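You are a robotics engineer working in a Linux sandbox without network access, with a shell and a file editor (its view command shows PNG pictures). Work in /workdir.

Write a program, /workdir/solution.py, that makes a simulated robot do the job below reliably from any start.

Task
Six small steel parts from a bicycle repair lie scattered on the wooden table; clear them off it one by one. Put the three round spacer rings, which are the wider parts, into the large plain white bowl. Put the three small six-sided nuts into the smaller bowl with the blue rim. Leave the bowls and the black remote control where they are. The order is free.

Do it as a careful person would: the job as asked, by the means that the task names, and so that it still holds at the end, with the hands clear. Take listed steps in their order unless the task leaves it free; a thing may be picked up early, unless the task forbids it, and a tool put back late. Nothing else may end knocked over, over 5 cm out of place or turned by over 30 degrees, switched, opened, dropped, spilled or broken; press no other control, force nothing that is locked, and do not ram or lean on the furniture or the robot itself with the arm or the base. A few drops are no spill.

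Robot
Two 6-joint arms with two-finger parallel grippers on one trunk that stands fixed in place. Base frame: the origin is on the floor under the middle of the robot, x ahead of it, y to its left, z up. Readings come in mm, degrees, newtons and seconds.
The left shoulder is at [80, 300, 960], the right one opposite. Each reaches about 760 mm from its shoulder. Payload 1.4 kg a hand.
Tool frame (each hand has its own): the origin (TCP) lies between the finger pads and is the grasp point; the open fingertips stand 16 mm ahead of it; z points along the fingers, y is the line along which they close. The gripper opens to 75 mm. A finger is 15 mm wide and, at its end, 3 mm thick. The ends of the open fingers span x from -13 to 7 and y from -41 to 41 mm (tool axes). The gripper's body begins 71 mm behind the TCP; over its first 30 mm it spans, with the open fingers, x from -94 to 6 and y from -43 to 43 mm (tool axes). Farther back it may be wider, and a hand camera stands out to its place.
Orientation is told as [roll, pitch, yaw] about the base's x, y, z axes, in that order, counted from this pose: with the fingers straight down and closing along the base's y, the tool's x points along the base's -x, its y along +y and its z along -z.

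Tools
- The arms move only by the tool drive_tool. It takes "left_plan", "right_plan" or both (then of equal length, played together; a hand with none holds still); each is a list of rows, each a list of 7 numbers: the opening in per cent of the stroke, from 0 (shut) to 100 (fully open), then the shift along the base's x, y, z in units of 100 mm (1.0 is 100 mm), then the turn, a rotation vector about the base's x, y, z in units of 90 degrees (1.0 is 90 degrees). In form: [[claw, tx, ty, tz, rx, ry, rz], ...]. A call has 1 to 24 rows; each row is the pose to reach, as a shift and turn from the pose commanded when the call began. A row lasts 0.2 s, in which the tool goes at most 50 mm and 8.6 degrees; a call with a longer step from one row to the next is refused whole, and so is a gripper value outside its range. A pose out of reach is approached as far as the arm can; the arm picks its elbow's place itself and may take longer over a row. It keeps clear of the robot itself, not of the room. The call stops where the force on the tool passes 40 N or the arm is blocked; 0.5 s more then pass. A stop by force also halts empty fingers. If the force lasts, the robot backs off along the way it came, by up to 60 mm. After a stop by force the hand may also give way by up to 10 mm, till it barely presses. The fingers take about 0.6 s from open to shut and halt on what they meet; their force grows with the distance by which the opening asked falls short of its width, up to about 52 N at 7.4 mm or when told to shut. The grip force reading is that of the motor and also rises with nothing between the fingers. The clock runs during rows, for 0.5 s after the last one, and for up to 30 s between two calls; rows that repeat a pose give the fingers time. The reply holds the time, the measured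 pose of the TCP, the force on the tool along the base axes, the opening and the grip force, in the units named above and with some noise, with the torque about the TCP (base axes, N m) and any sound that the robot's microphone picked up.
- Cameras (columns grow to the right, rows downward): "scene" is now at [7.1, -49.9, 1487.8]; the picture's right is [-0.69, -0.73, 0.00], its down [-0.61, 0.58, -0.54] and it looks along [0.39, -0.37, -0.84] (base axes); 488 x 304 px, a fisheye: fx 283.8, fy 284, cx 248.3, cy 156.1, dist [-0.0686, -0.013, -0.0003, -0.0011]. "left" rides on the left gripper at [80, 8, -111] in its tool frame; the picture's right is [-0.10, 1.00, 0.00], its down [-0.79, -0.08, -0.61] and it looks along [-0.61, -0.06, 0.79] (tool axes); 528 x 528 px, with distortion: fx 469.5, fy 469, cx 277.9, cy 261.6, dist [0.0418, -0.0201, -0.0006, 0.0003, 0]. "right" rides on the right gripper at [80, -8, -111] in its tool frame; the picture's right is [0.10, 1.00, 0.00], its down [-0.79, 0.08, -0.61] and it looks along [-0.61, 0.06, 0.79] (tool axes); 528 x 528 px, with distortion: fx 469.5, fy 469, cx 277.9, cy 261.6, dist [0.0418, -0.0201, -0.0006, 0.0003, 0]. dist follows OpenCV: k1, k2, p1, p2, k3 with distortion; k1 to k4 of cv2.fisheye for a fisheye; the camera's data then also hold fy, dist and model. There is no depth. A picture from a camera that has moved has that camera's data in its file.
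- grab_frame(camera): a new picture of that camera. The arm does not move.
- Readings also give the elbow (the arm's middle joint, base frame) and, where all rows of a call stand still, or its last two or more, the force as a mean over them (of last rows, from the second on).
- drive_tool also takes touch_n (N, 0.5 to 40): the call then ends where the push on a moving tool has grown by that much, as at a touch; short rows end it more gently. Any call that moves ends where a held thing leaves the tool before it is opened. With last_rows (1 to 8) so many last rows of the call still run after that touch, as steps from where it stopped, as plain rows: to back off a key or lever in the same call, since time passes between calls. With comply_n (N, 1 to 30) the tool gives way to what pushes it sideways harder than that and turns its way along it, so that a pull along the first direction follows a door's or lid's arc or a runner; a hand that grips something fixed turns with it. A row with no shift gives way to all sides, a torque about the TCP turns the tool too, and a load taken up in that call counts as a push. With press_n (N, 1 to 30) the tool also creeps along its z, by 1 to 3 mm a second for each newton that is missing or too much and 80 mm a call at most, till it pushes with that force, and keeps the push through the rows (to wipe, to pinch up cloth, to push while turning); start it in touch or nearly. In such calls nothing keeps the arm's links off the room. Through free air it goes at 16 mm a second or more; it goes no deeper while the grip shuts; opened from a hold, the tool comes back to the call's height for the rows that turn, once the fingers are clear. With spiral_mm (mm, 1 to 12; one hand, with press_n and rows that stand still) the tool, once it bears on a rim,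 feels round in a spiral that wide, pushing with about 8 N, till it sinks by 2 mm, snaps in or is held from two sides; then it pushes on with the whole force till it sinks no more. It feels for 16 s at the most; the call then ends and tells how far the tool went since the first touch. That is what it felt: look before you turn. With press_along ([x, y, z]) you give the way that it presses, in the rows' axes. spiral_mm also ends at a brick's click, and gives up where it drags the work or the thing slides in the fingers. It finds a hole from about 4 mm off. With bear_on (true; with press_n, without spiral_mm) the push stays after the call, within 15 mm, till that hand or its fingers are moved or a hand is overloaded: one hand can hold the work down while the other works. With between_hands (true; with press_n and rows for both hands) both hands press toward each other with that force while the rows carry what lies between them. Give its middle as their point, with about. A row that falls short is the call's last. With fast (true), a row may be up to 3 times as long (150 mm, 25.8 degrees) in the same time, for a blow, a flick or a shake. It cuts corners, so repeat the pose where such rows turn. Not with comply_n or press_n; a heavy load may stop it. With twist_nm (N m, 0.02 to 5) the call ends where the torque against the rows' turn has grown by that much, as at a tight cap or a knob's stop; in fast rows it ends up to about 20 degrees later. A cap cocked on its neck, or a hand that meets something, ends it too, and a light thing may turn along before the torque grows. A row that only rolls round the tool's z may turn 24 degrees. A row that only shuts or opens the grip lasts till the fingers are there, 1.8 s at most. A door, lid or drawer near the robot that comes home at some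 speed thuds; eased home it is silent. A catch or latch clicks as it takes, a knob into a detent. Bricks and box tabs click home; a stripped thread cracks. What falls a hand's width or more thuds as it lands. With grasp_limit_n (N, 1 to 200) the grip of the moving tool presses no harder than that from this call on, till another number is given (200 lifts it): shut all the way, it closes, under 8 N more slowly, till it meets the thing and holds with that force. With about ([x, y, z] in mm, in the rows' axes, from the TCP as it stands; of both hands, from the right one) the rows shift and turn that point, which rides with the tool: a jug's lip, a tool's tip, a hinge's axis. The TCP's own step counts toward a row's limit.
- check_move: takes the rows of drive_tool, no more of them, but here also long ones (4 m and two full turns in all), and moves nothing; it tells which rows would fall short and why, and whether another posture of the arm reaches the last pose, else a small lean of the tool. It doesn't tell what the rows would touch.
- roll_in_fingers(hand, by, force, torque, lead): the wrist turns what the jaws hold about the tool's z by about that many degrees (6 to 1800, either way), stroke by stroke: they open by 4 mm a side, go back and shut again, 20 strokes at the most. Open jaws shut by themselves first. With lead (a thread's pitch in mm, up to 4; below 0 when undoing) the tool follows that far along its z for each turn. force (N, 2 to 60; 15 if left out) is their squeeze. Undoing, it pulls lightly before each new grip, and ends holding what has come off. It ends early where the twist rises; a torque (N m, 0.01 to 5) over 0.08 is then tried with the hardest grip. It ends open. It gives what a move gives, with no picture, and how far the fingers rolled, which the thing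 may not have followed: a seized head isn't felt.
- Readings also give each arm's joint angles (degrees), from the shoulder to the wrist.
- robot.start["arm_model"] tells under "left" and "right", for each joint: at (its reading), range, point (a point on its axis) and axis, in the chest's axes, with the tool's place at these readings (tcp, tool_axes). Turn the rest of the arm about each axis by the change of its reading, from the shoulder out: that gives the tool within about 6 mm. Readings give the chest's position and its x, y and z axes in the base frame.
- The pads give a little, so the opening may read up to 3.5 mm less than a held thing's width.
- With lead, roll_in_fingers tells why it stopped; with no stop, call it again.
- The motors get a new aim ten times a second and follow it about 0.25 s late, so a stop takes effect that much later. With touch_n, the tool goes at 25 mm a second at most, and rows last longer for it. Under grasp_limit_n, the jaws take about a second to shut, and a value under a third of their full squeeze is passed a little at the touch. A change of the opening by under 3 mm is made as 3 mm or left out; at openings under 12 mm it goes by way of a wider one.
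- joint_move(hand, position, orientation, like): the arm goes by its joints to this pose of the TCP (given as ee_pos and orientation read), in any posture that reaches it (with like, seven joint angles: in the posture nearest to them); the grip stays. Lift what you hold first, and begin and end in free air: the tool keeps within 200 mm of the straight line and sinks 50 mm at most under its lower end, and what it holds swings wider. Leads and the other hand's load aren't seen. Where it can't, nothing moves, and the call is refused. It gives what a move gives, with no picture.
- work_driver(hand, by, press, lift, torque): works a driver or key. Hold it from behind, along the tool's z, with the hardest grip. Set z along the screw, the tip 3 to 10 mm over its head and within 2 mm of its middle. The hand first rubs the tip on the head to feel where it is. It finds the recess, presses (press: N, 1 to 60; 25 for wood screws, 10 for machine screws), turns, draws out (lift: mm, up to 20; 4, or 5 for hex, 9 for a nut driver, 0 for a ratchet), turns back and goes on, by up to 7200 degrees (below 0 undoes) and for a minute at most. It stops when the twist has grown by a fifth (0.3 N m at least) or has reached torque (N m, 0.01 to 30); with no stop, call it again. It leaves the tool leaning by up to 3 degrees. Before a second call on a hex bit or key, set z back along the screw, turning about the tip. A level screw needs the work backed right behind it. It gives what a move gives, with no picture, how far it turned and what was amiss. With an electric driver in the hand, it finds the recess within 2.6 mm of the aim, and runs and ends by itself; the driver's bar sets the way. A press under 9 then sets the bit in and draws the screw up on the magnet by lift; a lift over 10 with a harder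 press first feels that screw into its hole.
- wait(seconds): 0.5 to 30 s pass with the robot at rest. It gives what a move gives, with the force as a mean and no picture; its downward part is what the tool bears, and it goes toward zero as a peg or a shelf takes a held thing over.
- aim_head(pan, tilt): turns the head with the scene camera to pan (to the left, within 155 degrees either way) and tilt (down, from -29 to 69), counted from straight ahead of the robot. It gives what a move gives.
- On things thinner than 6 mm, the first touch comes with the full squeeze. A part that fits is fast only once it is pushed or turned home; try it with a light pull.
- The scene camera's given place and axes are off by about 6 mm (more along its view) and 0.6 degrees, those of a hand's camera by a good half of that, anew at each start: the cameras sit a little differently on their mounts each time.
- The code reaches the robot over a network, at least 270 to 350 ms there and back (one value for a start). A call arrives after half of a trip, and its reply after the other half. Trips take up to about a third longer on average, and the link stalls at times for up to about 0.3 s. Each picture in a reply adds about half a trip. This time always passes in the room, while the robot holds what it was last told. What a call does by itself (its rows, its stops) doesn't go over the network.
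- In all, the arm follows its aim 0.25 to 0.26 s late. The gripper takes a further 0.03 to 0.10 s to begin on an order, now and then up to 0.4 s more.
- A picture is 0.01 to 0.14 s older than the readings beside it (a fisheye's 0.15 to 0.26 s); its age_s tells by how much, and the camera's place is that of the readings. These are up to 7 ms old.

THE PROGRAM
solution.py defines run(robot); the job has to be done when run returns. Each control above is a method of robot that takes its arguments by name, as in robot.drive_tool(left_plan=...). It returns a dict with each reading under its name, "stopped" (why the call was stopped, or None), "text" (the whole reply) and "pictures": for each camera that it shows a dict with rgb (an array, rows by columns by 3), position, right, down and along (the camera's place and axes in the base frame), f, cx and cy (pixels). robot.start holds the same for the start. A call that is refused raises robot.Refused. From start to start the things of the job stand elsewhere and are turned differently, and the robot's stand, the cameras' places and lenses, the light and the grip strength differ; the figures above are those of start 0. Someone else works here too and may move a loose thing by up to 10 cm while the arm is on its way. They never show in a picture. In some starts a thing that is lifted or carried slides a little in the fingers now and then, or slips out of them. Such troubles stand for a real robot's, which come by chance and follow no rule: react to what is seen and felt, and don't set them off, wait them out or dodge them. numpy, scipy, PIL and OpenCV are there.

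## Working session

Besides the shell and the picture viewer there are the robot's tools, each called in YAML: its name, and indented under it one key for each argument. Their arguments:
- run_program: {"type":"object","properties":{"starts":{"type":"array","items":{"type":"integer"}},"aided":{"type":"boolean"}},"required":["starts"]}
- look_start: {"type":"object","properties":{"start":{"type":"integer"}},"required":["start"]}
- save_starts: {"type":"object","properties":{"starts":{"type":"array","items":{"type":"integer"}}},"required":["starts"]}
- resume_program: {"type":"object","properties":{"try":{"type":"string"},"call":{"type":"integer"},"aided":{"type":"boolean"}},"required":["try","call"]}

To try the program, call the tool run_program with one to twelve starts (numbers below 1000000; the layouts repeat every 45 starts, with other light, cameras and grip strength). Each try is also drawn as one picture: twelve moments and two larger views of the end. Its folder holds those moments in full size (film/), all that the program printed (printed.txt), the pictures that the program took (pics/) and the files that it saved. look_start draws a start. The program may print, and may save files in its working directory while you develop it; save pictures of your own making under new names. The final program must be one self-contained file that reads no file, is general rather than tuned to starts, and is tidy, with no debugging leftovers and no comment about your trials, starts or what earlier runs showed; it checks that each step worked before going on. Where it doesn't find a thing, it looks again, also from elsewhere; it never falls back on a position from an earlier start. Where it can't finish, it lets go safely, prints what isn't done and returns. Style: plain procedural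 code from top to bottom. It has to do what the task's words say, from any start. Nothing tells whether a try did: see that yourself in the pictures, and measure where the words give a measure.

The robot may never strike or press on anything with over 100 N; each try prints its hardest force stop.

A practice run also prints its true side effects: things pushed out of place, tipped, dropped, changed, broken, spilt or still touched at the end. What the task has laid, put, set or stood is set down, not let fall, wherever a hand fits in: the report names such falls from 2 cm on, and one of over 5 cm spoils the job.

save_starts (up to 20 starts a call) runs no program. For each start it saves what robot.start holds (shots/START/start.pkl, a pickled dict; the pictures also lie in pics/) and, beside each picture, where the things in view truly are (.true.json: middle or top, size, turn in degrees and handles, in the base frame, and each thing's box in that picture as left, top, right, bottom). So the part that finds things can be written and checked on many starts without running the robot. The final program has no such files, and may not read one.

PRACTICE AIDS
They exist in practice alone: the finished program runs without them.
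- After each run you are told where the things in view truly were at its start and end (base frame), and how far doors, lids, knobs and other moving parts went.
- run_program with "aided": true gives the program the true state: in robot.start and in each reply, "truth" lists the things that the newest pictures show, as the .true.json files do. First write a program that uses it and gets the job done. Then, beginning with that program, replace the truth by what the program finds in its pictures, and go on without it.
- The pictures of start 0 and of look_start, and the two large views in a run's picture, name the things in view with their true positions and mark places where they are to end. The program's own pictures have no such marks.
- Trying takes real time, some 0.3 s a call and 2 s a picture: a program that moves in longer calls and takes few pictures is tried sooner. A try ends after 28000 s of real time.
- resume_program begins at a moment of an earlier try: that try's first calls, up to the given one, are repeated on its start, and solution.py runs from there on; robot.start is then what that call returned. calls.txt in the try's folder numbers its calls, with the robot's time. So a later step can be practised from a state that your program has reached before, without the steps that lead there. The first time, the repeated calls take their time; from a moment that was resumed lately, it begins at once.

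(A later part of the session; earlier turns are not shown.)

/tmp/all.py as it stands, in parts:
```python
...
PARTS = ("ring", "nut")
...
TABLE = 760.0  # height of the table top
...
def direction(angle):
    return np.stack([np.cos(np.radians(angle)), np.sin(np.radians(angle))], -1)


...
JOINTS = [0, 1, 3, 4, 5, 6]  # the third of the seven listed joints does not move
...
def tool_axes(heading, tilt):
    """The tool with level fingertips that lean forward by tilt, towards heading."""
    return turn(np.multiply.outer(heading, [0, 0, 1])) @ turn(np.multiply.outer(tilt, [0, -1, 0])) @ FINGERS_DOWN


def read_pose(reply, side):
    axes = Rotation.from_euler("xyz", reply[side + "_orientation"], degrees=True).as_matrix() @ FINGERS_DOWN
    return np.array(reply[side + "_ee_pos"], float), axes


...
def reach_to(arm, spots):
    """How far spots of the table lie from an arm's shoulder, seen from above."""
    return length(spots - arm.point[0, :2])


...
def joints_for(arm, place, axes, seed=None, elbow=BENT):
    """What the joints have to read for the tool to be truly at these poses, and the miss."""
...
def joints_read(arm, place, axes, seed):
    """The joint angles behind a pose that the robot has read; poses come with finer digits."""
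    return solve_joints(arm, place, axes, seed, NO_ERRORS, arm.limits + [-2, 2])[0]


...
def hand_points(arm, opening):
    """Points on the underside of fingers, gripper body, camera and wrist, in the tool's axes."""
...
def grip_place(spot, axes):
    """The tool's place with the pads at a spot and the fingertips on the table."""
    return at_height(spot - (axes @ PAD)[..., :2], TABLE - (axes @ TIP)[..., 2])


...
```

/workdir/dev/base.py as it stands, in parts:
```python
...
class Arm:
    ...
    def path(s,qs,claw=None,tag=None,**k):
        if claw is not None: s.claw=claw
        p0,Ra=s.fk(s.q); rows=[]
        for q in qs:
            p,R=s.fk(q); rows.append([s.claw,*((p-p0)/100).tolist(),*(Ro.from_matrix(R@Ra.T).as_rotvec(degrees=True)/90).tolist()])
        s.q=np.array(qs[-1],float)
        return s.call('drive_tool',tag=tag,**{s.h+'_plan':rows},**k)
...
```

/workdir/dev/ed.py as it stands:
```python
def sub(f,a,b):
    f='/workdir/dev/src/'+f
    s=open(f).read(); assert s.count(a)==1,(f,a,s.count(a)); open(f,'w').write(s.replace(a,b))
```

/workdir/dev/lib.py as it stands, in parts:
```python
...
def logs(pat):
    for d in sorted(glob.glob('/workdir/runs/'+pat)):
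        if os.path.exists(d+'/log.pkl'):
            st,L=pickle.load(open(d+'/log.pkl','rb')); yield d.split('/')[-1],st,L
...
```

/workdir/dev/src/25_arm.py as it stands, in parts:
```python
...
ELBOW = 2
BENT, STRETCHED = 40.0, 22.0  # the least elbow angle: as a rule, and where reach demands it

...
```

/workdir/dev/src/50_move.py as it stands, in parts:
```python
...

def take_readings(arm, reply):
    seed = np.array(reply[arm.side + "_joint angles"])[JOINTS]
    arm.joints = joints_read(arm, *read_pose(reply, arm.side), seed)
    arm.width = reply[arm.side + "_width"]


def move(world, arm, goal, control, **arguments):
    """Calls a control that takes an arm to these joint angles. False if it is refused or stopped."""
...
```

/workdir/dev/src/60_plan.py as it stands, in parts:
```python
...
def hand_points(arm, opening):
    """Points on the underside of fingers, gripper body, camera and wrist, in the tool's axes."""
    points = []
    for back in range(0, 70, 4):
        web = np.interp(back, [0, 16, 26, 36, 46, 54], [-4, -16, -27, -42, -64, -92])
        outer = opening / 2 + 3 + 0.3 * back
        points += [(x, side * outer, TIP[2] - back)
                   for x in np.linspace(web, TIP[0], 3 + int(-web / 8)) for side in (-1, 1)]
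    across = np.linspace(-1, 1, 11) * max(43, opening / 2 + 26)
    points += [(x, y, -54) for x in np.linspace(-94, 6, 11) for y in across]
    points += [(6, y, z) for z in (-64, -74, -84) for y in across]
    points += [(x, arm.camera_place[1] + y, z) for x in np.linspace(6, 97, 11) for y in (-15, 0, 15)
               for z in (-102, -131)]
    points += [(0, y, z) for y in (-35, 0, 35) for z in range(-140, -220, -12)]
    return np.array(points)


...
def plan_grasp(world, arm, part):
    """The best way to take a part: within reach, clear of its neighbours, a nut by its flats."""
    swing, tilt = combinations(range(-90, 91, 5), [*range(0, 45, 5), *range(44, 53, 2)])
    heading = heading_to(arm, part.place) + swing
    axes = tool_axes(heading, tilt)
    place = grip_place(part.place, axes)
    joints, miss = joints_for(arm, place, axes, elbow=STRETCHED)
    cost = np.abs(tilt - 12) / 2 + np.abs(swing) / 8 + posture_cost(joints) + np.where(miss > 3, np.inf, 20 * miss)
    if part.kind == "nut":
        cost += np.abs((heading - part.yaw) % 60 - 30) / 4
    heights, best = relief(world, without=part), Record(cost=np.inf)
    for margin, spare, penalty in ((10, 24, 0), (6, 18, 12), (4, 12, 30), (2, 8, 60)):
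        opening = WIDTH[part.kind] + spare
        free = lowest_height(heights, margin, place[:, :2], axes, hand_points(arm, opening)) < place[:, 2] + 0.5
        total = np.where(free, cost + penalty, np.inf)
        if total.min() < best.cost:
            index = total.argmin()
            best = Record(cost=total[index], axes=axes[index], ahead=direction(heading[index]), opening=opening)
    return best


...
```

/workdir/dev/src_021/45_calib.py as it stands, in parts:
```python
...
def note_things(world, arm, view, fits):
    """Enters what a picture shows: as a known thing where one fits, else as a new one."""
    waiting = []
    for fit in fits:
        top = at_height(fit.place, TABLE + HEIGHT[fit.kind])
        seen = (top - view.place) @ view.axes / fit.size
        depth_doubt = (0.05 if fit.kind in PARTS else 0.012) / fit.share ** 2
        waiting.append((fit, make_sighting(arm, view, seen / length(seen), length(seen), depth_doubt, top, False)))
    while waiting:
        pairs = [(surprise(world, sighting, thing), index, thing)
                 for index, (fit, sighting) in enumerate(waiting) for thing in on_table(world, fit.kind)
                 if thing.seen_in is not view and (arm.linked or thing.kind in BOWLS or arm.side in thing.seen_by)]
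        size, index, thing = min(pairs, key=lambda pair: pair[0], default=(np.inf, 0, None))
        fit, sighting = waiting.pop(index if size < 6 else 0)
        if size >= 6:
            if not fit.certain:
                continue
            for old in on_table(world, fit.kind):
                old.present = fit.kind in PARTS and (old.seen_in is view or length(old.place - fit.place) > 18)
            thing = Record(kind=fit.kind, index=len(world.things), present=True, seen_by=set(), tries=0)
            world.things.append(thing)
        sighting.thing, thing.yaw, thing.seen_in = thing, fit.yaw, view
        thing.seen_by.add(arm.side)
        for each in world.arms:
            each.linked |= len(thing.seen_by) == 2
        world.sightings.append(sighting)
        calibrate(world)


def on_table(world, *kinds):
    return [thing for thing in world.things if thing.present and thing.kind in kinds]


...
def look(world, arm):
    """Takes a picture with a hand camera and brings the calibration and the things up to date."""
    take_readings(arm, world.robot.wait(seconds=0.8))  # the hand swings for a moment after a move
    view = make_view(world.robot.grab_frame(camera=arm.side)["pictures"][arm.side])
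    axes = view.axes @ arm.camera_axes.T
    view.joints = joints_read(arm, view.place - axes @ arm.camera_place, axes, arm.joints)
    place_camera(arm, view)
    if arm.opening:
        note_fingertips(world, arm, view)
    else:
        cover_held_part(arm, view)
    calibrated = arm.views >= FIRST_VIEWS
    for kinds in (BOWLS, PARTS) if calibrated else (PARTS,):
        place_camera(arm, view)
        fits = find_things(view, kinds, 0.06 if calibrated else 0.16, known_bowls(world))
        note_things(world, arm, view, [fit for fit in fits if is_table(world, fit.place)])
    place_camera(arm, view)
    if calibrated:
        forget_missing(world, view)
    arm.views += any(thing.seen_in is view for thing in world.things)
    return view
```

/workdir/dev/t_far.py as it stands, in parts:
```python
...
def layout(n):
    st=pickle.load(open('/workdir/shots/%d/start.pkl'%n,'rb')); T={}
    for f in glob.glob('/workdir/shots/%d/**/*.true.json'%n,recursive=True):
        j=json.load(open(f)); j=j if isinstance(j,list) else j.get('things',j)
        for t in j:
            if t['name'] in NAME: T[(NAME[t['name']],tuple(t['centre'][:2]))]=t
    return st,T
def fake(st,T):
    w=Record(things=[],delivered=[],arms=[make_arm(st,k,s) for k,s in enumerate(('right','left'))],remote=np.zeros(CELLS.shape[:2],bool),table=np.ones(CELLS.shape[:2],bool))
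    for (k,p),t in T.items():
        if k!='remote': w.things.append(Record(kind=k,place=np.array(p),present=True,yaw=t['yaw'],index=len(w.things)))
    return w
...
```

```bash
cd /workdir; cat dev/src/70_job.py; cat dev/logproxy.py dev/build.sh
```

```text
# ---------------------------------------------------------------- looking around

def look_at(world, arms, spot, **wishes):
    """Looks at a spot with whichever of these arms sees it best, in each round from another side."""
    wishes.setdefault("aside", (0, 30, -30)[world.round % 3])
    plan = min((plan_view(arm, spot, **wishes) for arm in arms), key=lambda plan: plan.cost)
    return np.isfinite(plan.cost) and swing_to(world, plan.arm, plan.joints) and look(world, plan.arm)


def overview(world):
    """Spots at which the head camera sees something, with the arms out of its way."""
    for tilt in (55, 45, 62):
        world.robot.aim_head(pan=0, tilt=tilt)
        for arm in world.arms:
            park(world, arm)
        world.robot.wait(seconds=0.5)
        view = make_view(world.robot.grab_frame(camera="scene")["pictures"]["scene"])
        ground = map_table(world, view)
        if ground.any():
            return odd_spots(view, ground)
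    return []


def grid_spots(world):
    """A coarse grid over the table, as far as it is within reach."""
    return [spot for spot in CELLS[30::60, 40::80].swapaxes(0, 1).reshape(-1, 2)
            if is_table(world, spot) and min(reach_to(arm, spot) for arm in world.arms) < 720]


def first_views(world, arm, spots):
    """Looks at the nearest parts from several sides, so that the calibration can begin."""
    wishes = [dict(aside=-30, distance=340), dict(aside=30), dict(lean=25)]
    for group in (spots, grid_spots(world)):
        for spot in sorted(group, key=lambda spot: reach_to(arm, spot)):
            before = -1
            while before < arm.views < FIRST_VIEWS:
                before = arm.views
                look_at(world, [arm], spot, **wishes[arm.views])


def inspect(world, spots):
    """Looks closely at each spot that no known thing accounts for, then at and around the bowls with both arms."""
    for spot in spots:
        if not any(length(spot - thing.place) < RADIUS[thing.kind] + 25 for thing in on_table(world, *BOWLS, *PARTS)):
            look_at(world, world.arms, spot, height=20)
    for arm in world.arms:
        for bowl in known_bowls(world):
            if world.delivered or arm.side not in bowl.seen_by:
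                look_at(world, [arm], bowl.place, height=HEIGHT[bowl.kind])


def sweep(world):
    """Searches the table within reach with the hand cameras, beginning behind the bowls."""
    spots = [bowl.place + (RADIUS[bowl.kind] + 40) * direction(bearing(bowl.place) + swing)
             for bowl in known_bowls(world) for swing in (-50, 50)]
    for spot in spots + grid_spots(world):
        if all_found(world):
            break
        look_at(world, world.arms, spot, distance=360)


def all_found(world):
    return all(on_table(world, BOWL_FOR[kind]) and
               len(on_table(world, kind)) + world.delivered.count(kind) >= PARTS_OF_A_KIND for kind in PARTS)


# ---------------------------------------------------------------- moving one part

def holds(arm, kind):
    return arm.opening == 0 and WIDTH[kind] - 9 < arm.width < WIDTH[kind] + 2


def let_go(world, arm, kind):
    """Opens the fingers a little wider than a part. True once they are clear of it."""
    for _ in range(3):
        set_opening(world, arm, WIDTH[kind] + LET_GO)
        if arm.width > WIDTH[kind] + 2:
            return True
    return False


def pick(world, arm, part):
    """Comes down on a part in stages, looking at each. Returns the grasp if the part is held."""
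    grasp = plan_grasp(world, arm, part)
    if not np.isfinite(grasp.cost):
        return None
    arm.opening = grasp.opening
    for heights, step, elbow in (((100, 55), 35, BENT), ((14,), 15, STRETCHED)):
        poses = [(grip_place(part.place, grasp.axes) + [0, 0, height], grasp.axes) for height in heights]
        arrived = glide(world, arm, poses, step, elbow)
        look(world, arm)
        if not (arrived and part.present):
            return None
    goal = grip_place(part.place - grasp.ahead, grasp.axes)  # the fingertips skid a little as they land
    glide(world, arm, [(goal, grasp.axes)], 6, STRETCHED)
    for slack, highest in ((2.0, 1.5), (2.5, 2.5), (3.0, 4.0), (4.0, 5.5)):
        settle(world, arm, goal - [0, 0, 1.5], grasp.axes)
        look(world, arm)
        if not part.present:
            return None
        place, axes = true_pose(arm, arm.joints)
        hover = (place + axes @ TIP)[2] - TABLE
        # Where the table is higher than reckoned, the part also lies nearer along its line of sight.
        goal = grip_place(part.place - np.clip(hover, 0, 3) * grasp.ahead, grasp.axes)
        missing = length((goal - place)[:2])
        if missing < slack and hover < highest:
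            set_opening(world, arm, 0.0)
            return grasp if holds(arm, part.kind) else None
        if missing > 4:  # too far to slide on the table
            glide(world, arm, [(goal + [0, 0, 14], grasp.axes)], 6, STRETCHED)
            glide(world, arm, [(goal, grasp.axes)], 6, STRETCHED)
    return None


def carry(world, arm, kind, grasp, goal):
    """Takes a held part to a pose, or as low over it as is safe. False if it is lost on the way."""
    start, start_axes = true_pose(arm, arm.command)
    corners = np.array(plan_route(world, arm, kind, start[:2], goal.place[:2]))
    marks = np.r_[0, np.cumsum(length(np.diff(corners, axis=0)) + 1e-6)]
    swing = turn_vector(goal.axes @ start_axes.T)
    share = np.linspace(0, 1, int(max(marks[-1] / 28, length(swing) / 5.5)) + 2)
    xy = np.column_stack([np.interp(share * marks[-1], marks, values) for values in corners.T])
    axes = turn(np.outer(share, swing)) @ start_axes
    points = np.vstack([part_points(kind, grasp.axes), hand_points(arm, WIDTH[kind])])
    heights = np.full(len(share), lowest_height(relief(world), 24, xy, axes, points).max() + 16)
    heights = np.maximum(heights, start[2] + share * (goal.place[2] - start[2]))
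    return glide(world, arm, zip(at_height(xy, heights), axes), 35) and holds(arm, kind)


def approach_bowl(world, arm, kind, grasp):
    """Carries a part to its bowl and makes sure where that stands. Returns the release."""
    release = plan_drop_off(world, arm, kind, grasp.axes)
    if not np.isfinite(release.cost):
        return None
    wishes = [dict(distance=260), dict(distance=340, aside=30), dict(distance=380, aside=-30)]
    for wish in wishes if release.tilt > 35 else [None] + wishes:  # a steep hand sees the rim from over the release
        bowl = bowl_for(world, kind)
        goal = plan_view(arm, bowl.place, HEIGHT[bowl.kind], **wish) if wish else release
        if not (np.isfinite(goal.cost) and carry(world, arm, kind, grasp, goal)):
            return None
        view = look(world, arm)
        if bowl_for(world, kind).seen_in is view:
            release = plan_drop_off(world, arm, kind, grasp.axes)
            if not np.isfinite(release.cost):
                return None
            there = length(release.place[:2] - goal.place[:2]) < 15
            return release if there or carry(world, arm, kind, grasp, release) else None
    return None


def set_down(world, arm, kind, release):
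    """Lowers a held part gently and lets go if it has come low enough. True if it was let go there."""
    glide(world, arm, [(at_height(release.place[:2], true_pose(arm, arm.command)[0][2]), release.axes)])
    above = true_pose(arm, arm.command)
    aim, missing = release.place, release.place - above[0]
    for _ in range(4):
        glide(world, arm, [(aim, release.axes)], 1 + length(missing) / 9, STRETCHED)
        take_readings(arm, world.robot.wait(seconds=0.8))
        missing = release.place - true_pose(arm, arm.joints)[0]
        if length(missing) < 3 or not holds(arm, kind):
            break
        aim = aim + missing * min(0.85, 12 / length(missing))
    there = holds(arm, kind) and length(missing) < 12 and release.over_table - missing[2] < HIGHEST_RELEASE
    released = there and let_go(world, arm, kind)
    glide(world, arm, [above], 15, STRETCHED)
    return released


def choose_arm(world, part):
    """The arm that best takes a part: one that also reaches its bowl, else one that can pass it on."""
    grasps = [plan_grasp(world, arm, part) for arm in world.arms]
    axes = [grasp.axes if np.isfinite(grasp.cost) else tool_axes(0.0, 12.0) for grasp in grasps]
    releases = np.array([plan_drop_off(world, arm, part.kind, each).cost for arm, each in zip(world.arms, axes)])
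    costs = [grasp.cost for grasp in grasps] + 2 * np.minimum(releases, 200 + releases.min())
    return world.arms[costs.argmin()] if np.isfinite(costs.min()) else None


def bring(world, arm, part, grasp):
    """Puts a held part into its bowl, else on the table for another try. True if it is in the bowl."""
    kind = part.kind
    release = approach_bowl(world, arm, kind, grasp)
    if release and set_down(world, arm, kind, release):
        return True
    if not holds(arm, kind):  # it has slipped out
        return False
    for spot in (meeting_spot(world), part.place, part.place):
        release = plan_release(world, arm, kind, grasp.axes, spot, 3.0)
        if holds(arm, kind) and np.isfinite(release.cost) and carry(world, arm, kind, grasp, release):
            set_down(world, arm, kind, release)
    return False


def deliver(world, part):
    """One try at a part. True if it is in its bowl."""
    arm = choose_arm(world, part)
    part.tries += 1
    if arm is None:  # out of reach, if it is a part at all
        view = look_at(world, world.arms, part.place)
        part.present &= part.seen_in is view
        return False
    grasp = look_at(world, [arm], part.place) and part.present and pick(world, arm, part)
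    part.present &= not grasp
    done = bool(grasp) and bring(world, arm, part, grasp)
    if done:
        world.delivered.append(part.kind)
    if arm.opening == 0:
        let_go(world, arm, part.kind)
    rise(world, arm, TABLE + 100)
    arm.opening = STROKE
    return done


# ---------------------------------------------------------------- the job

def next_part(world):
    parts = [part for part in on_table(world, *PARTS) if part.tries < 3 and len(on_table(world, *BOWLS)) == 2]
    return min(parts, key=lambda part: (part.tries, part.kind, part.place[0]), default=None)


def report(world):
    for kind in PARTS:
        seen = len(on_table(world, kind))
        unseen = max(PARTS_OF_A_KIND - world.delivered.count(kind) - seen, 0)
        if bowl_for(world, kind) is None:
            print(f"Not done: the {BOWL_FOR[kind]} was not found.")
        if seen or unseen:
            print(f"Not done: of the {kind}s, {seen} still lie on the table and {unseen} could not be found.")
        else:
            print(f"The {kind}s are in the {BOWL_FOR[kind]}.")


def run(robot):
    world = Record(robot=robot, things=[], sightings=[], delivered=[], round=0,
                   arms=[make_arm(robot.start, index, side) for index, side in enumerate(("right", "left"))])
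    spots = overview(world)
    for arm in world.arms:
        first_views(world, arm, spots)
    tries, sweeps = 20, 2
    while tries:
        inspect(world, spots)
        if next_part(world) is None:
            if all_found(world) or not sweeps:
                break
            sweeps -= 1
            sweep(world)
        while tries and next_part(world) is not None:
            tries -= 1
            if not deliver(world, next_part(world)):
                break
        world.round += 1
        spots = overview(world)
    for arm in world.arms:
        park(world, arm)
    report(world)


# ================= DEV ONLY =================
import pickle, time, traceback
NOTES = []
PROXY = []
def note(*a):
    NOTES.append('%4d ' % len(PROXY[0].log) + ' '.join(('%.1f' % x if isinstance(x, float) else str(x)) for x in a))
def R2(axes):
    return 'head %.0f tilt %.0f' % (bearing(axes[:, 1]) - 90, np.degrees(np.arccos(min(1, -axes[2, 2]))))
class Proxy:
    def __init__(s, robot):
        s.r = robot; s.start = robot.start; s.Refused = robot.Refused; s.log = []; s.last = robot.start; s.world = None
    def __getattr__(s, name):
        def call(**k):
            if len(s.log) > 700: raise RuntimeError('too many calls')
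            try:
                r = getattr(s.r, name)(**k)
            except s.r.Refused as e:
                note('REFUSED', name, str(e)[:300]); s.log.append(dict(name=name, k=k, refused=str(e))); raise
            if 'clock' in r: s.last = r
            s.log.append(dict(name=name, k=k, r=r, last={a: b for a, b in s.last.items() if a not in ('pictures', 'truth', 'text', 'arm_model')}))
            if r.get('stopped'): note('STOPPED', name, r['stopped'])
            return r
        return call
_look = look
def look(world, arm):
    n = len(world.things); was = [t for t in world.things if t.present]
    view = _look(world, arm)
    PROXY[0].log[-1]['state'] = dict(errors=arm.errors, things=[(t.kind, t.index, t.place, t.present, t.seen_in is view) for t in world.things], command=arm.command, joints=view.joints)
    note('look', arm.side, 'seen', [t.kind[0] + str(t.index) for t in world.things if t.seen_in is view],
         *['NEW %s%d %s' % (t.kind[0], t.index, t.place) for t in world.things[n:]],
         *['GONE %s%d' % (t.kind[0], t.index) for t in was if not t.present])
    return view
_run = run
def run(robot):
    np.set_printoptions(precision=1, suppress=True, linewidth=200, legacy='1.25')
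    p = Proxy(robot); PROXY.append(p); PROXY[0] = p; NOTES.clear(); t = time.process_time()
    try: _run(p)
    except Exception: print(traceback.format_exc())
    finally:
        note('cpu', time.process_time() - t)
        pickle.dump((robot.start, p.log), open('log.pkl', 'wb')); open('notes.txt', 'w').write('\n'.join(NOTES) + '\n')

def PEEK(arm, kind):
    p = PROXY[0]
    if 'truth' not in p.start or true_pose(arm, arm.joints)[0][2] < TABLE + 28: return ''
    tr = p.r.grab_frame(camera=arm.side).get('truth', [])
    place, axes = true_pose(arm, arm.joints); pad = place + axes @ PAD
    c = [np.array(t['centre']) for t in tr if t['name'] in ('stem spacer', 'axle nut')]
    return 'pad %s true %s' % (pad, min(c, key=lambda c: length(c - pad))) if c else ''

_pick = pick
def pick(world, arm, part):
    g = _pick(world, arm, part)
    note('pick', arm.side, part.kind, part.index, part.place, 'OK' if g else 'FAILED', 'present', part.present, 'width', arm.width, 'elbow', arm.joints[2],
         *(['cost', g.cost, 'open', g.opening, R2(g.axes)] if g else []))
    return g
_set_down = set_down
def set_down(world, arm, kind, release):
    r = _set_down(world, arm, kind, release)
    note('release', 'OK' if r else 'FAILED', release.over_table, R2(release.axes), release.place)
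    return r
_bring = bring
def bring(world, arm, part, grasp):
    r = _bring(world, arm, part, grasp)
    if not r: note('BRING FAILED', part.kind, 'width', arm.width, true_pose(arm, arm.joints)[0])
    return r
_sweep = sweep
def sweep(world):
    note('SWEEP'); _sweep(world)
_overview = overview
def overview(world):
    s = _overview(world); note('overview', [x.tolist() for x in s]); return s
_choose_arm = choose_arm
def choose_arm(world, part):
    a = _choose_arm(world, part)
    if a is None: note('NO ARM', part.kind, part.index, part.place)
    return a
cd /workdir/dev; cat src/*.py logproxy.py > ../solution.py; python3 -m py_compile ../solution.py && wc -l ../solution.py
```

```bash
cd /workdir/dev; cat t_far.py; cat ed.py; cat t_plan.py; cat t_end.py; cat inject.py
```

```text
from lib import *
def layout(n):
    st=pickle.load(open('/workdir/shots/%d/start.pkl'%n,'rb')); T={}
    for f in glob.glob('/workdir/shots/%d/**/*.true.json'%n,recursive=True):
        j=json.load(open(f)); j=j if isinstance(j,list) else j.get('things',j)
        for t in j:
            if t['name'] in NAME: T[(NAME[t['name']],tuple(t['centre'][:2]))]=t
    return st,T
def fake(st,T):
    w=Record(things=[],delivered=[],arms=[make_arm(st,k,s) for k,s in enumerate(('right','left'))],remote=np.zeros(CELLS.shape[:2],bool),table=np.ones(CELLS.shape[:2],bool))
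    for (k,p),t in T.items():
        if k!='remote': w.things.append(Record(kind=k,place=np.array(p),present=True,yaw=t['yaw'],index=len(w.things)))
    return w
if __name__=='__main__':
    st,T=layout(25); w=fake(st,T); a=w.arms[1]
    print(a.point,a.limits.T,st['arm_model']['left']['range'],a.tcp)
    for n in range(45):
        st,T=layout(n); w=fake(st,T); out=[]
        for b in on_table(w,*BOWLS):
            d=[length(b.place-a.point[0,:2]) for a in w.arms]
            if min(d)>640: out.append((b.kind,b.place,round(min(d))))
        for b in on_table(w,*PARTS):
            d=[length(b.place-a.point[0,:2]) for a in w.arms]
            if min(d)>640: out.append((b.kind,b.place,round(min(d))))
        if out: print(n,out)
def sub(f,a,b):
    f='/workdir/dev/src/'+f
    s=open(f).read(); assert s.count(a)==1,(f,a,s.count(a)); open(f,'w').write(s.replace(a,b))
from t_far import *
import multiprocessing as mp
def job(n):
    st,T=layout(n); w=fake(st,T); out=[]
    for part in on_table(w,*PARTS):
        if bowl_for(w,part.kind) is None: continue
        res=[]
        for arm in w.arms:
            g=plan_grasp(w,arm,part)
            r=plan_drop_off(w,arm,part.kind,g.axes if np.isfinite(g.cost) else tool_axes(0.,12.))
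            res.append((g,r))
        rel=np.array([r.cost for g,r in res]); c=np.array([g.cost for g,r in res])+2*np.minimum(rel,200+rel.min())
        k=c.argmin(); g,r=res[k]; arm=w.arms[k]
        if not np.isfinite(c[k]): out.append('%s NONE %s'%(part.kind,part.place)); continue
        j=joints_for(arm,grip_place(part.place,g.axes),g.axes,elbow=STRETCHED)[0]; j2=joints_for(arm,r.place,r.axes,elbow=STRETCHED)[0]
        out.append('%s%s g%.0f e%.0f>'%(part.kind[0],'RL'[k],g.cost,j[2])+('%.0f t%.0f e%.0f'%(r.over_table,r.tilt,j2[2]) if np.isfinite(r.cost) else 'RELAY'))
    return '%d '%n+' | '.join(out)
if __name__=='__main__':
    with mp.Pool(2) as P:
        for l in P.imap(job,[int(a) for a in sys.argv[1:]] or range(45)): print(l)
import sys,glob
from PIL import Image, ImageDraw
ds=sorted(glob.glob('/workdir/runs/'+sys.argv[1]))
W,H=480,220
sheet=Image.new('RGB',(W*3,H*((len(ds)+2)//3)))
for i,d in enumerate(ds):
    im=Image.open(sorted(glob.glob(d+'/film/*'))[-1]).convert('RGB').crop((140,80,500,245)).resize((W,H),Image.LANCZOS)
    ImageDraw.Draw(im).text((4,4),d.split('/')[-1],fill=(255,0,255))
    sheet.paste(im,((i%3)*W,(i//3)*H))
sheet.save('/workdir/view/end.png')

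# forced drops, to practise the recovery
DROPS = {}
_carry = carry
def carry(world, arm, kind, grasp, goal):
    if world.__dict__.setdefault('seed', None) is None:
        world.seed = np.random.default_rng(int(abs(world.robot.start['right_joint angles'][0] * 1000 + world.robot.start['pictures']['scene']['position'][0] * 100)))
        world.drops = {'ring': 2, 'nut': 1}
    if world.drops[kind] and holds(arm, kind):
        world.drops[kind] -= 1
        DROPS['share'] = world.seed.uniform(0.15, 0.7)
    return _carry(world, arm, kind, grasp, goal)
_drive_rows = drive_rows
def drive_rows(world, arm, joints):
    if 'share' in DROPS and len(joints) >= 4:
        k = max(int(DROPS.pop('share') * len(joints)), 1)
        start, start_axes = chain(arm, arm.command)[:2]
        places, axes = chain(arm, joints)[:2]
        claw = np.zeros(len(joints)); claw[k:k + 2] = 70
        rows = np.column_stack([claw, (places - start) / 100, turn_vector(axes @ start_axes.T) / 90])
        note('DROP at', places[k])
        r = move(world, arm, joints[-1], world.robot.drive_tool, grasp_limit_n=GRIP_FORCE, **{arm.side + "_plan": rows.tolist()})
        _drive_rows(world, arm, arm.command[None]); take_readings(arm, world.robot.wait(seconds=1.0))
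        return False
    return _drive_rows(world, arm, joints)
```

View /workdir/view/show.png

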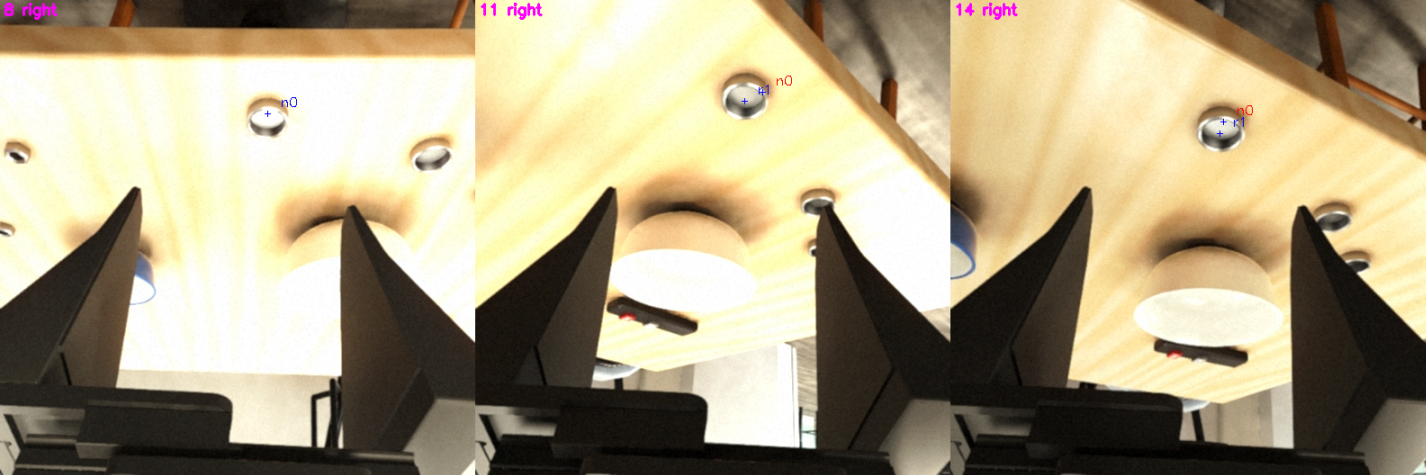

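```bash
cd /workdir/dev; export OMP_NUM_THREADS=1 OPENBLAS_NUM_THREADS=1; cp -r src src_022
python3 t_plan.py 3 12 15 18 19 25 32 7 4 > /tmp/before.txt; cat /tmp/before.txt
python3 - <<'E'
import sys; sys.path.insert(0,'/workdir/dev')
from ed import sub
sub('60_plan.py','''    points += [(x, arm.camera_place[1] + y, z) for x in np.linspace(6, 97, 11) for y in (-15, 0, 15)
               for z in (-102, -131)]
''','''    points += [(x, arm.camera_place[1] + y, z) for z, farthest in ((-104, 88), (-131, 97))
               for x in np.linspace(6, farthest, 11) for y in (-15, 0, 15)]
''')
sub('60_plan.py','*range(44, 53, 2)]','*range(44, 57, 2)]')
sub('60_plan.py','''    if part.kind == "nut":
        cost += np.abs((heading''','''    cost += 10 * np.maximum(tilt - 52, 0)  # the camera comes close to the table
    if part.kind == "nut":
        cost += np.abs((heading''')
sub('25_arm.py','40.0, 22.0','40.0, 26.0')
E
python3 t_plan.py 3 12 15 18 19 25 32 7 4
```

```text
3 rL g4 e57>33 t54 e34 | rL g5 e47>33 t54 e34 | rL g12 e58>32 t54 e33 | nR g15 e48>47 t68 e33 | nR g11 e58>48 t66 e27 | nR g4 e82>50 t66 e27
12 rL g4 e53>44 t64 e28 | rL g1 e65>45 t64 e28 | rL g10 e47>48 t62 e29 | nR g4 e49>41 t64 e42 | nR g5 e56>41 t64 e42 | nR g5 e89>42 t64 e42
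15 rR g14 e58>49 t64 e28 | rR g4 e60>53 t64 e30 | rR g2 e61>54 t64 e30 | nR g10 e50>15 t36 e47 | nR g2 e90>18 t36 e48 | nR g7 e50>16 t36 e47
18 rL g4 e56>22 t44 e36 | rL g1 e82>28 t48 e49 | rL g1 e76>28 t48 e49 | nL g22 e48>47 t68 e35 | nL g1 e57>49 t68 e24 | nL g18 e53>46 t68 e22
19 rL g2 e60>17 t20 e65 | rL g11 e95>17 t20 e64 | rL g9 e48>17 t28 e80 | nR g3 e61>47 t66 e27 | nR g2 e70>47 t66 e27 | nR g5 e53>45 t66 e27
25 rL g14 e57>49 t64 e24 | rL g9 e49>51 t64 e26 | rL g12 e48>50 t64 e25
32 rL g15 e66>30 t52 e39 | rL g1 e98>31 t50 e32 | rL g7 e51>29 t50 e31 | nR g27 e49>16 t40 e49 | nR g4 e54>17 t36 e41
7 rR g38 e30>18 t48 e49 | rR g3 e82>23 t44 e54 | rR g3 e82>23 t44 e54 | nR g10 e52>14 t28 e62 | nR g4 e90>16 t24 e52
4 rL g1 e102>19 t24 e56 | rL g2 e108>18 t24 e56 | rL g1 e90>19 t24 e56 | nR g15 e51>18 t48 e52 | nL g5 e47>17 t36 e51 | nL g23 e50>16 t36 e51
3 rL g4 e57>33 t54 e34 | rL g5 e47>33 t54 e34 | rL g12 e58>32 t54 e33 | nR g15 e48>47 t68 e33 | nR g11 e58>48 t66 e27 | nR g4 e82>50 t66 e27
12 rL g4 e53>44 t64 e28 | rL g1 e65>45 t64 e28 | rL g10 e47>48 t62 e29 | nR g4 e49>41 t64 e42 | nR g5 e56>41 t64 e42 | nR g5 e89>42 t64 e42
15 rR g14 e58>49 t64 e28 | rR g4 e60>53 t64 e30 | rR g2 e61>54 t64 e30 | nR g10 e50>15 t36 e47 | nR g2 e90>18 t36 e48 | nR g7 e50>16 t36 e47
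18 rL g4 e56>22 t44 e36 | rL g1 e82>28 t48 e49 | rL g1 e76>28 t48 e49 | nL g22 e48>46 t72 e30 | nL g1 e57>50 t70 e32 | nL g18 e53>46 t72 e32
19 rL g2 e60>17 t20 e65 | rL g11 e95>17 t20 e64 | rL g9 e48>17 t28 e80 | nR g3 e61>46 t70 e27 | nR g2 e70>46 t70 e27 | nR g5 e53>45 t66 e27
25 rL g14 e57>52 t66 e33 | rL g9 e49>51 t64 e26 | rL g12 e48>52 t66 e34
32 rL g15 e66>30 t52 e39 | rL g1 e98>26 t56 e32 | rL g7 e51>24 t56 e32 | nR g27 e49>16 t40 e49 | nR g4 e54>17 t36 e41
7 rR g38 e30>18 t48 e49 | rR g3 e82>23 t44 e54 | rR g3 e82>23 t44 e54 | nR g10 e52>14 t28 e62 | nR g4 e90>16 t24 e52
4 rL g1 e102>19 t24 e56 | rL g2 e108>18 t24 e56 | rL g1 e90>19 t24 e56 | nR g15 e51>18 t48 e52 | nL g5 e47>17 t36 e51 | nL g23 e50>16 t36 e51
```

```bash
cd /workdir/dev; export OMP_NUM_THREADS=1 OPENBLAS_NUM_THREADS=1; cat lib.py | head -20; cat > /tmp/t_r.py <<'E'
import sys; sys.path.insert(0,'/workdir/dev')
from t_far import *
st,T=layout(25); w=fake(st,T); arm=w.arms[1]
for k,v in T.items(): print(k, [round(float(reach_to(a,np.array(k[1])))) for a in w.arms])
for el in (18,22,24,26,28):
    out=[]
    for tilt in (50,52,54,56):
        d=np.arange(660,720,1.0); spots=arm.point[0,:2]+d[:,None]*direction(-10.)
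        axes=np.broadcast_to(tool_axes(-10.,float(tilt)),(len(d),3,3))
        j,m=joints_for(arm,grip_place(spots,axes),axes,elbow=el)
        out.append((tilt,d[m<0.5].max(),d[m<3].max()))
    print(el,out)
for tilt in (50,52,54,56,58):
    a=tool_axes(0.,float(tilt)); p=grip_place(np.zeros(2),a)
    pts=hand_points(arm,46)@a.T+p
    print(tilt,(pts[:,2]-TABLE)[-60:].min(), (p+a@arm.camera_place)[2]-TABLE, np.sort(pts[:,2]-TABLE)[[0,10,30]])
E
python3 /tmp/t_r.py
```

```text
import glob,pickle,json,sys,os,time
exec(compile(''.join(open(f).read() for f in sorted(glob.glob('/workdir/dev/src/*.py'))),'/tmp/all.py','exec'))
open('/tmp/all.py','w').write(''.join(open(f).read() for f in sorted(glob.glob('/workdir/dev/src/*.py'))))
np.set_printoptions(precision=1,suppress=True,linewidth=200)
NAME={'stem spacer':'ring','axle nut':'nut','cereal bowl':'white bowl','prep bowl':'blue bowl','television remote':'remote'}
def logs(pat):
    for d in sorted(glob.glob('/workdir/runs/'+pat)):
        if os.path.exists(d+'/log.pkl'):
            st,L=pickle.load(open(d+'/log.pkl','rb')); yield d.split('/')[-1],st,L
def frames(L,cam=None):
    for i,e in enumerate(L):
        if e['name']=='grab_frame' and 'r' in e:
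            for c,p in e['r']['pictures'].items():
                if cam is None or (cam=='hand' and c!='scene') or c==cam: yield i,c,p,e
def sheet(imgs,cols,path,scale=1):
    h=max(i.shape[0] for i in imgs); w=max(i.shape[1] for i in imgs)
    rows=(len(imgs)+cols-1)//cols; S=np.zeros((rows*h,cols*w,3),np.uint8)
    for k,i in enumerate(imgs): S[k//cols*h:k//cols*h+i.shape[0],k%cols*w:k%cols*w+i.shape[1]]=i
    if scale!=1: S=cv2.resize(S,None,fx=scale,fy=scale,interpolation=cv2.INTER_AREA)
    cv2.imwrite('/workdir/view/'+path,S[...,::-1])
('ring', (678.0, 195.0)) [792, 627]
('white bowl', (765.0, 69.0)) [796, 742]
('ring', (629.0, 119.0)) [706, 597]
('ring', (590.0, -22.0)) [598, 620]
('nut', (763.0, -321.0)) [703, 938]
('nut', (635.0, -244.0)) [578, 792]
18 [(50, np.float64(700.0), np.float64(704.0)), (52, np.float64(706.0), np.float64(710.0)), (54, np.float64(713.0), np.float64(716.0)), (56, np.float64(719.0), np.float64(719.0))]
22 [(50, np.float64(699.0), np.float64(703.0)), (52, np.float64(705.0), np.float64(709.0)), (54, np.float64(712.0), np.float64(715.0)), (56, np.float64(718.0), np.float64(719.0))]
24 [(50, np.float64(698.0), np.float64(702.0)), (52, np.float64(705.0), np.float64(708.0)), (54, np.float64(711.0), np.float64(715.0)), (56, np.float64(717.0), np.float64(719.0))]
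26 [(50, np.float64(697.0), np.float64(701.0)), (52, np.float64(704.0), np.float64(707.0)), (54, np.float64(710.0), np.float64(714.0)), (56, np.float64(716.0), np.float64(719.0))]
28 [(50, np.float64(696.0), np.float64(700.0)), (52, np.float64(703.0), np.float64(706.0)), (54, np.float64(709.0), np.float64(713.0)), (56, np.float64(715.0), np.float64(719.0))]
50 14.778495492499928 24.92954648666091 [ 0.   7.8 14.8]
52 9.735301695491898 19.871901109969144 [ 0.   7.8 14.3]
54 4.680246932976047 14.790044882806455 [ 0.   4.7 13.3]
56 -0.3805099894907471 9.690169264185897 [-0.4  4.5 12.1]
58 -5.440803319148472 4.5784876669730465 [-5.4  1.5  9. ]
```

```bash
cd /workdir; grep -E "STOPPED" runs/02[12]_*/notes.txt | cut -c1-250; cd dev; python3 - <<'E'
from lib import *
for n,st,L in logs('022_start424'):
    for i,e in enumerate(L):
        if 'r' in e and e['r'].get('stopped'):
            for j in range(i-1,i+3):
                f=L[j]; print(j,f['name'],repr(f['r'].get('stopped'))[:200], f['r']['text'][:300].replace('\n',' | '))
E
```

```text
runs/021_start318/notes.txt:  56 STOPPED drive_tool stopped in row 4 (right hand): the force on the tool passed its limit at 40 N (the readings are from after the stop); the commanded pose is now the measured one
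runs/021_start318/notes.txt:  57 STOPPED drive_tool stopped in row 4 (right hand): the force on the tool passed its limit at 40 N (the readings are from after the stop); the commanded pose is now the measured one
runs/022_start424/notes.txt:  65 STOPPED wait stopped (right hand): the force on the tool passed its limit at 40 N (the readings are from after the stop); the commanded pose is now the measured one
63 drive_tool None clock: 110.4 | left_ee_pos: [217.4, 384.4, 1022.1] | left_orientation: [0.2, 0.2, 28.2] | left_ft_force: [1.0, -0.1, 0.5] | left_ft_torque: [0.03, 0.05, 0.07] | left_width: 75.0 | left_grip_force: 0.0 | left_joint angles: [-28.0, -9.9, 0.0, 104.0, 86.1, 90.2, 0.1] | left_elbow: [38.0, 288.1, 1219.9] | right_ee_pos: [
64 wait 'stopped (right hand): the force on the tool passed its limit at 40 N (the readings are from after the stop); the commanded pose is now the measured one' clock: 111.3 | left_ee_pos: [217.3, 384.3, 1022.1] | left_orientation: [0.2, 0.3, 28.2] | left_ft_force: [-0.1, -0.1, 0.8] | left_mean force: [0.34, -0.68, 0.02] | left_ft_torque: [-0.04, 0.03, 0.01] | left_width: 75.0 | left_grip_force: 0.2 | left_joint angles: [-28.0, -9.9, 0.0, 104.0, 86.1, 90.2, 0.1] | left_elbow
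65 drive_tool None clock: 113.8 | left_ee_pos: [217.4, 384.3, 1022.1] | left_orientation: [0.2, 0.3, 28.1] | left_ft_force: [-0.2, -0.2, 0.1] | left_ft_torque: [0.03, 0.0, -0.04] | left_width: 75.0 | left_grip_force: 0.1 | left_joint angles: [-28.0, -9.9, 0.0, 104.0, 86.1, 90.2, 0.1] | left_elbow: [38.0, 288.1, 1219.9] | right_ee_pos: 
66 wait None clock: 115.5 | left_ee_pos: [217.4, 384.3, 1022.1] | left_orientation: [0.2, 0.3, 28.1] | left_ft_force: [0.2, 0.0, 0.2] | left_mean force: [-0.19, 0.01, 0.08] | left_ft_torque: [0.01, 0.0, 0.0] | left_width: 75.0 | left_grip_force: 0.1 | left_joint angles: [-28.0, -9.9, 0.0, 104.0, 86.1, 90.2, 0.1] | left_elbow: [38
```

```bash
cd /workdir/dev; export OMP_NUM_THREADS=1 OPENBLAS_NUM_THREADS=1
python3 - <<'E'
import sys; sys.path.insert(0,'/workdir/dev')
from ed import sub
sub('60_plan.py','*range(44, 57, 2)]','*range(44, 55, 2)]')
sub('60_plan.py','''    cost += 10 * np.maximum(tilt - 52, 0)  # the camera comes close to the table
''','')
sub('50_move.py','''def drive_rows(world, arm, joints):''','''def rest(world, arm):
    """Waits for the hand, which swings for a moment after a move."""
    move(world, arm, arm.command, world.robot.wait, seconds=0.8)


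def drive_rows(world, arm, joints):''')
sub('45_calib.py','''    take_readings(arm, world.robot.wait(seconds=0.8))  # the hand swings for a moment after a move
''','''    rest(world, arm)
''')
sub('70_job.py','''        take_readings(arm, world.robot.wait(seconds=0.8))
''','''        rest(world, arm)
''')
sub('50_move.py','''def take_readings(arm, reply):
    seed = np.array(reply[arm.side + "_joint angles"])[JOINTS]
    arm.joints = joints_read(arm, *read_pose(reply, arm.side), seed)
    arm.width = reply[arm.side + "_width"]


''','')
sub('50_move.py','''    take_readings(arm, reply)
    arm.command = arm.joints if''','''    arm.joints = joints_read(arm, *read_pose(reply, arm.side), np.array(reply[arm.side + "_joint angles"])[JOINTS])
    arm.width = reply[arm.side + "_width"]
    arm.command = arm.joints if''')
sub('45_calib.py','''            for old in on_table(world, fit.kind):
                old.present''','''            for old in on_table(world, *PARTS) if fit.kind in PARTS else on_table(world, fit.kind):
                old.present''')
E
grep -n take_readings src/*.py inject.py logproxy.py; sed -i 's/take_readings(arm, world.robot.wait(seconds=1.0))/rest(world, arm)/' inject.py; sh build.sh; cat src/*.py | awk 'length>120'; python3 t_plan.py 25 18 32; python3 - <<'E'
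for l in (25,18,3,19,15,12,32,7,4): print(l,[l+45*k for k in range(10,14)])
E
```

```text
inject.py:23:        _drive_rows(world, arm, arm.command[None]); take_readings(arm, world.robot.wait(seconds=1.0))
1186 ../solution.py
25 rL g14 e57>52 t66 e33 | rL g9 e49>51 t64 e26 | rL g12 e48>52 t66 e34
18 rL g4 e56>22 t44 e36 | rL g1 e82>28 t48 e49 | rL g1 e76>28 t48 e49 | nL g22 e48>46 t72 e30 | nL g1 e57>50 t70 e32 | nL g18 e53>46 t72 e32
32 rL g15 e66>30 t52 e39 | rL g1 e98>26 t56 e32 | rL g7 e51>24 t56 e32 | nR g27 e49>16 t40 e49 | nR g4 e54>17 t36 e41
25 [475, 520, 565, 610]
18 [468, 513, 558, 603]
3 [453, 498, 543, 588]
19 [469, 514, 559, 604]
15 [465, 510, 555, 600]
12 [462, 507, 552, 597]
32 [482, 527, 572, 617]
7 [457, 502, 547, 592]
4 [454, 499, 544, 589]
```

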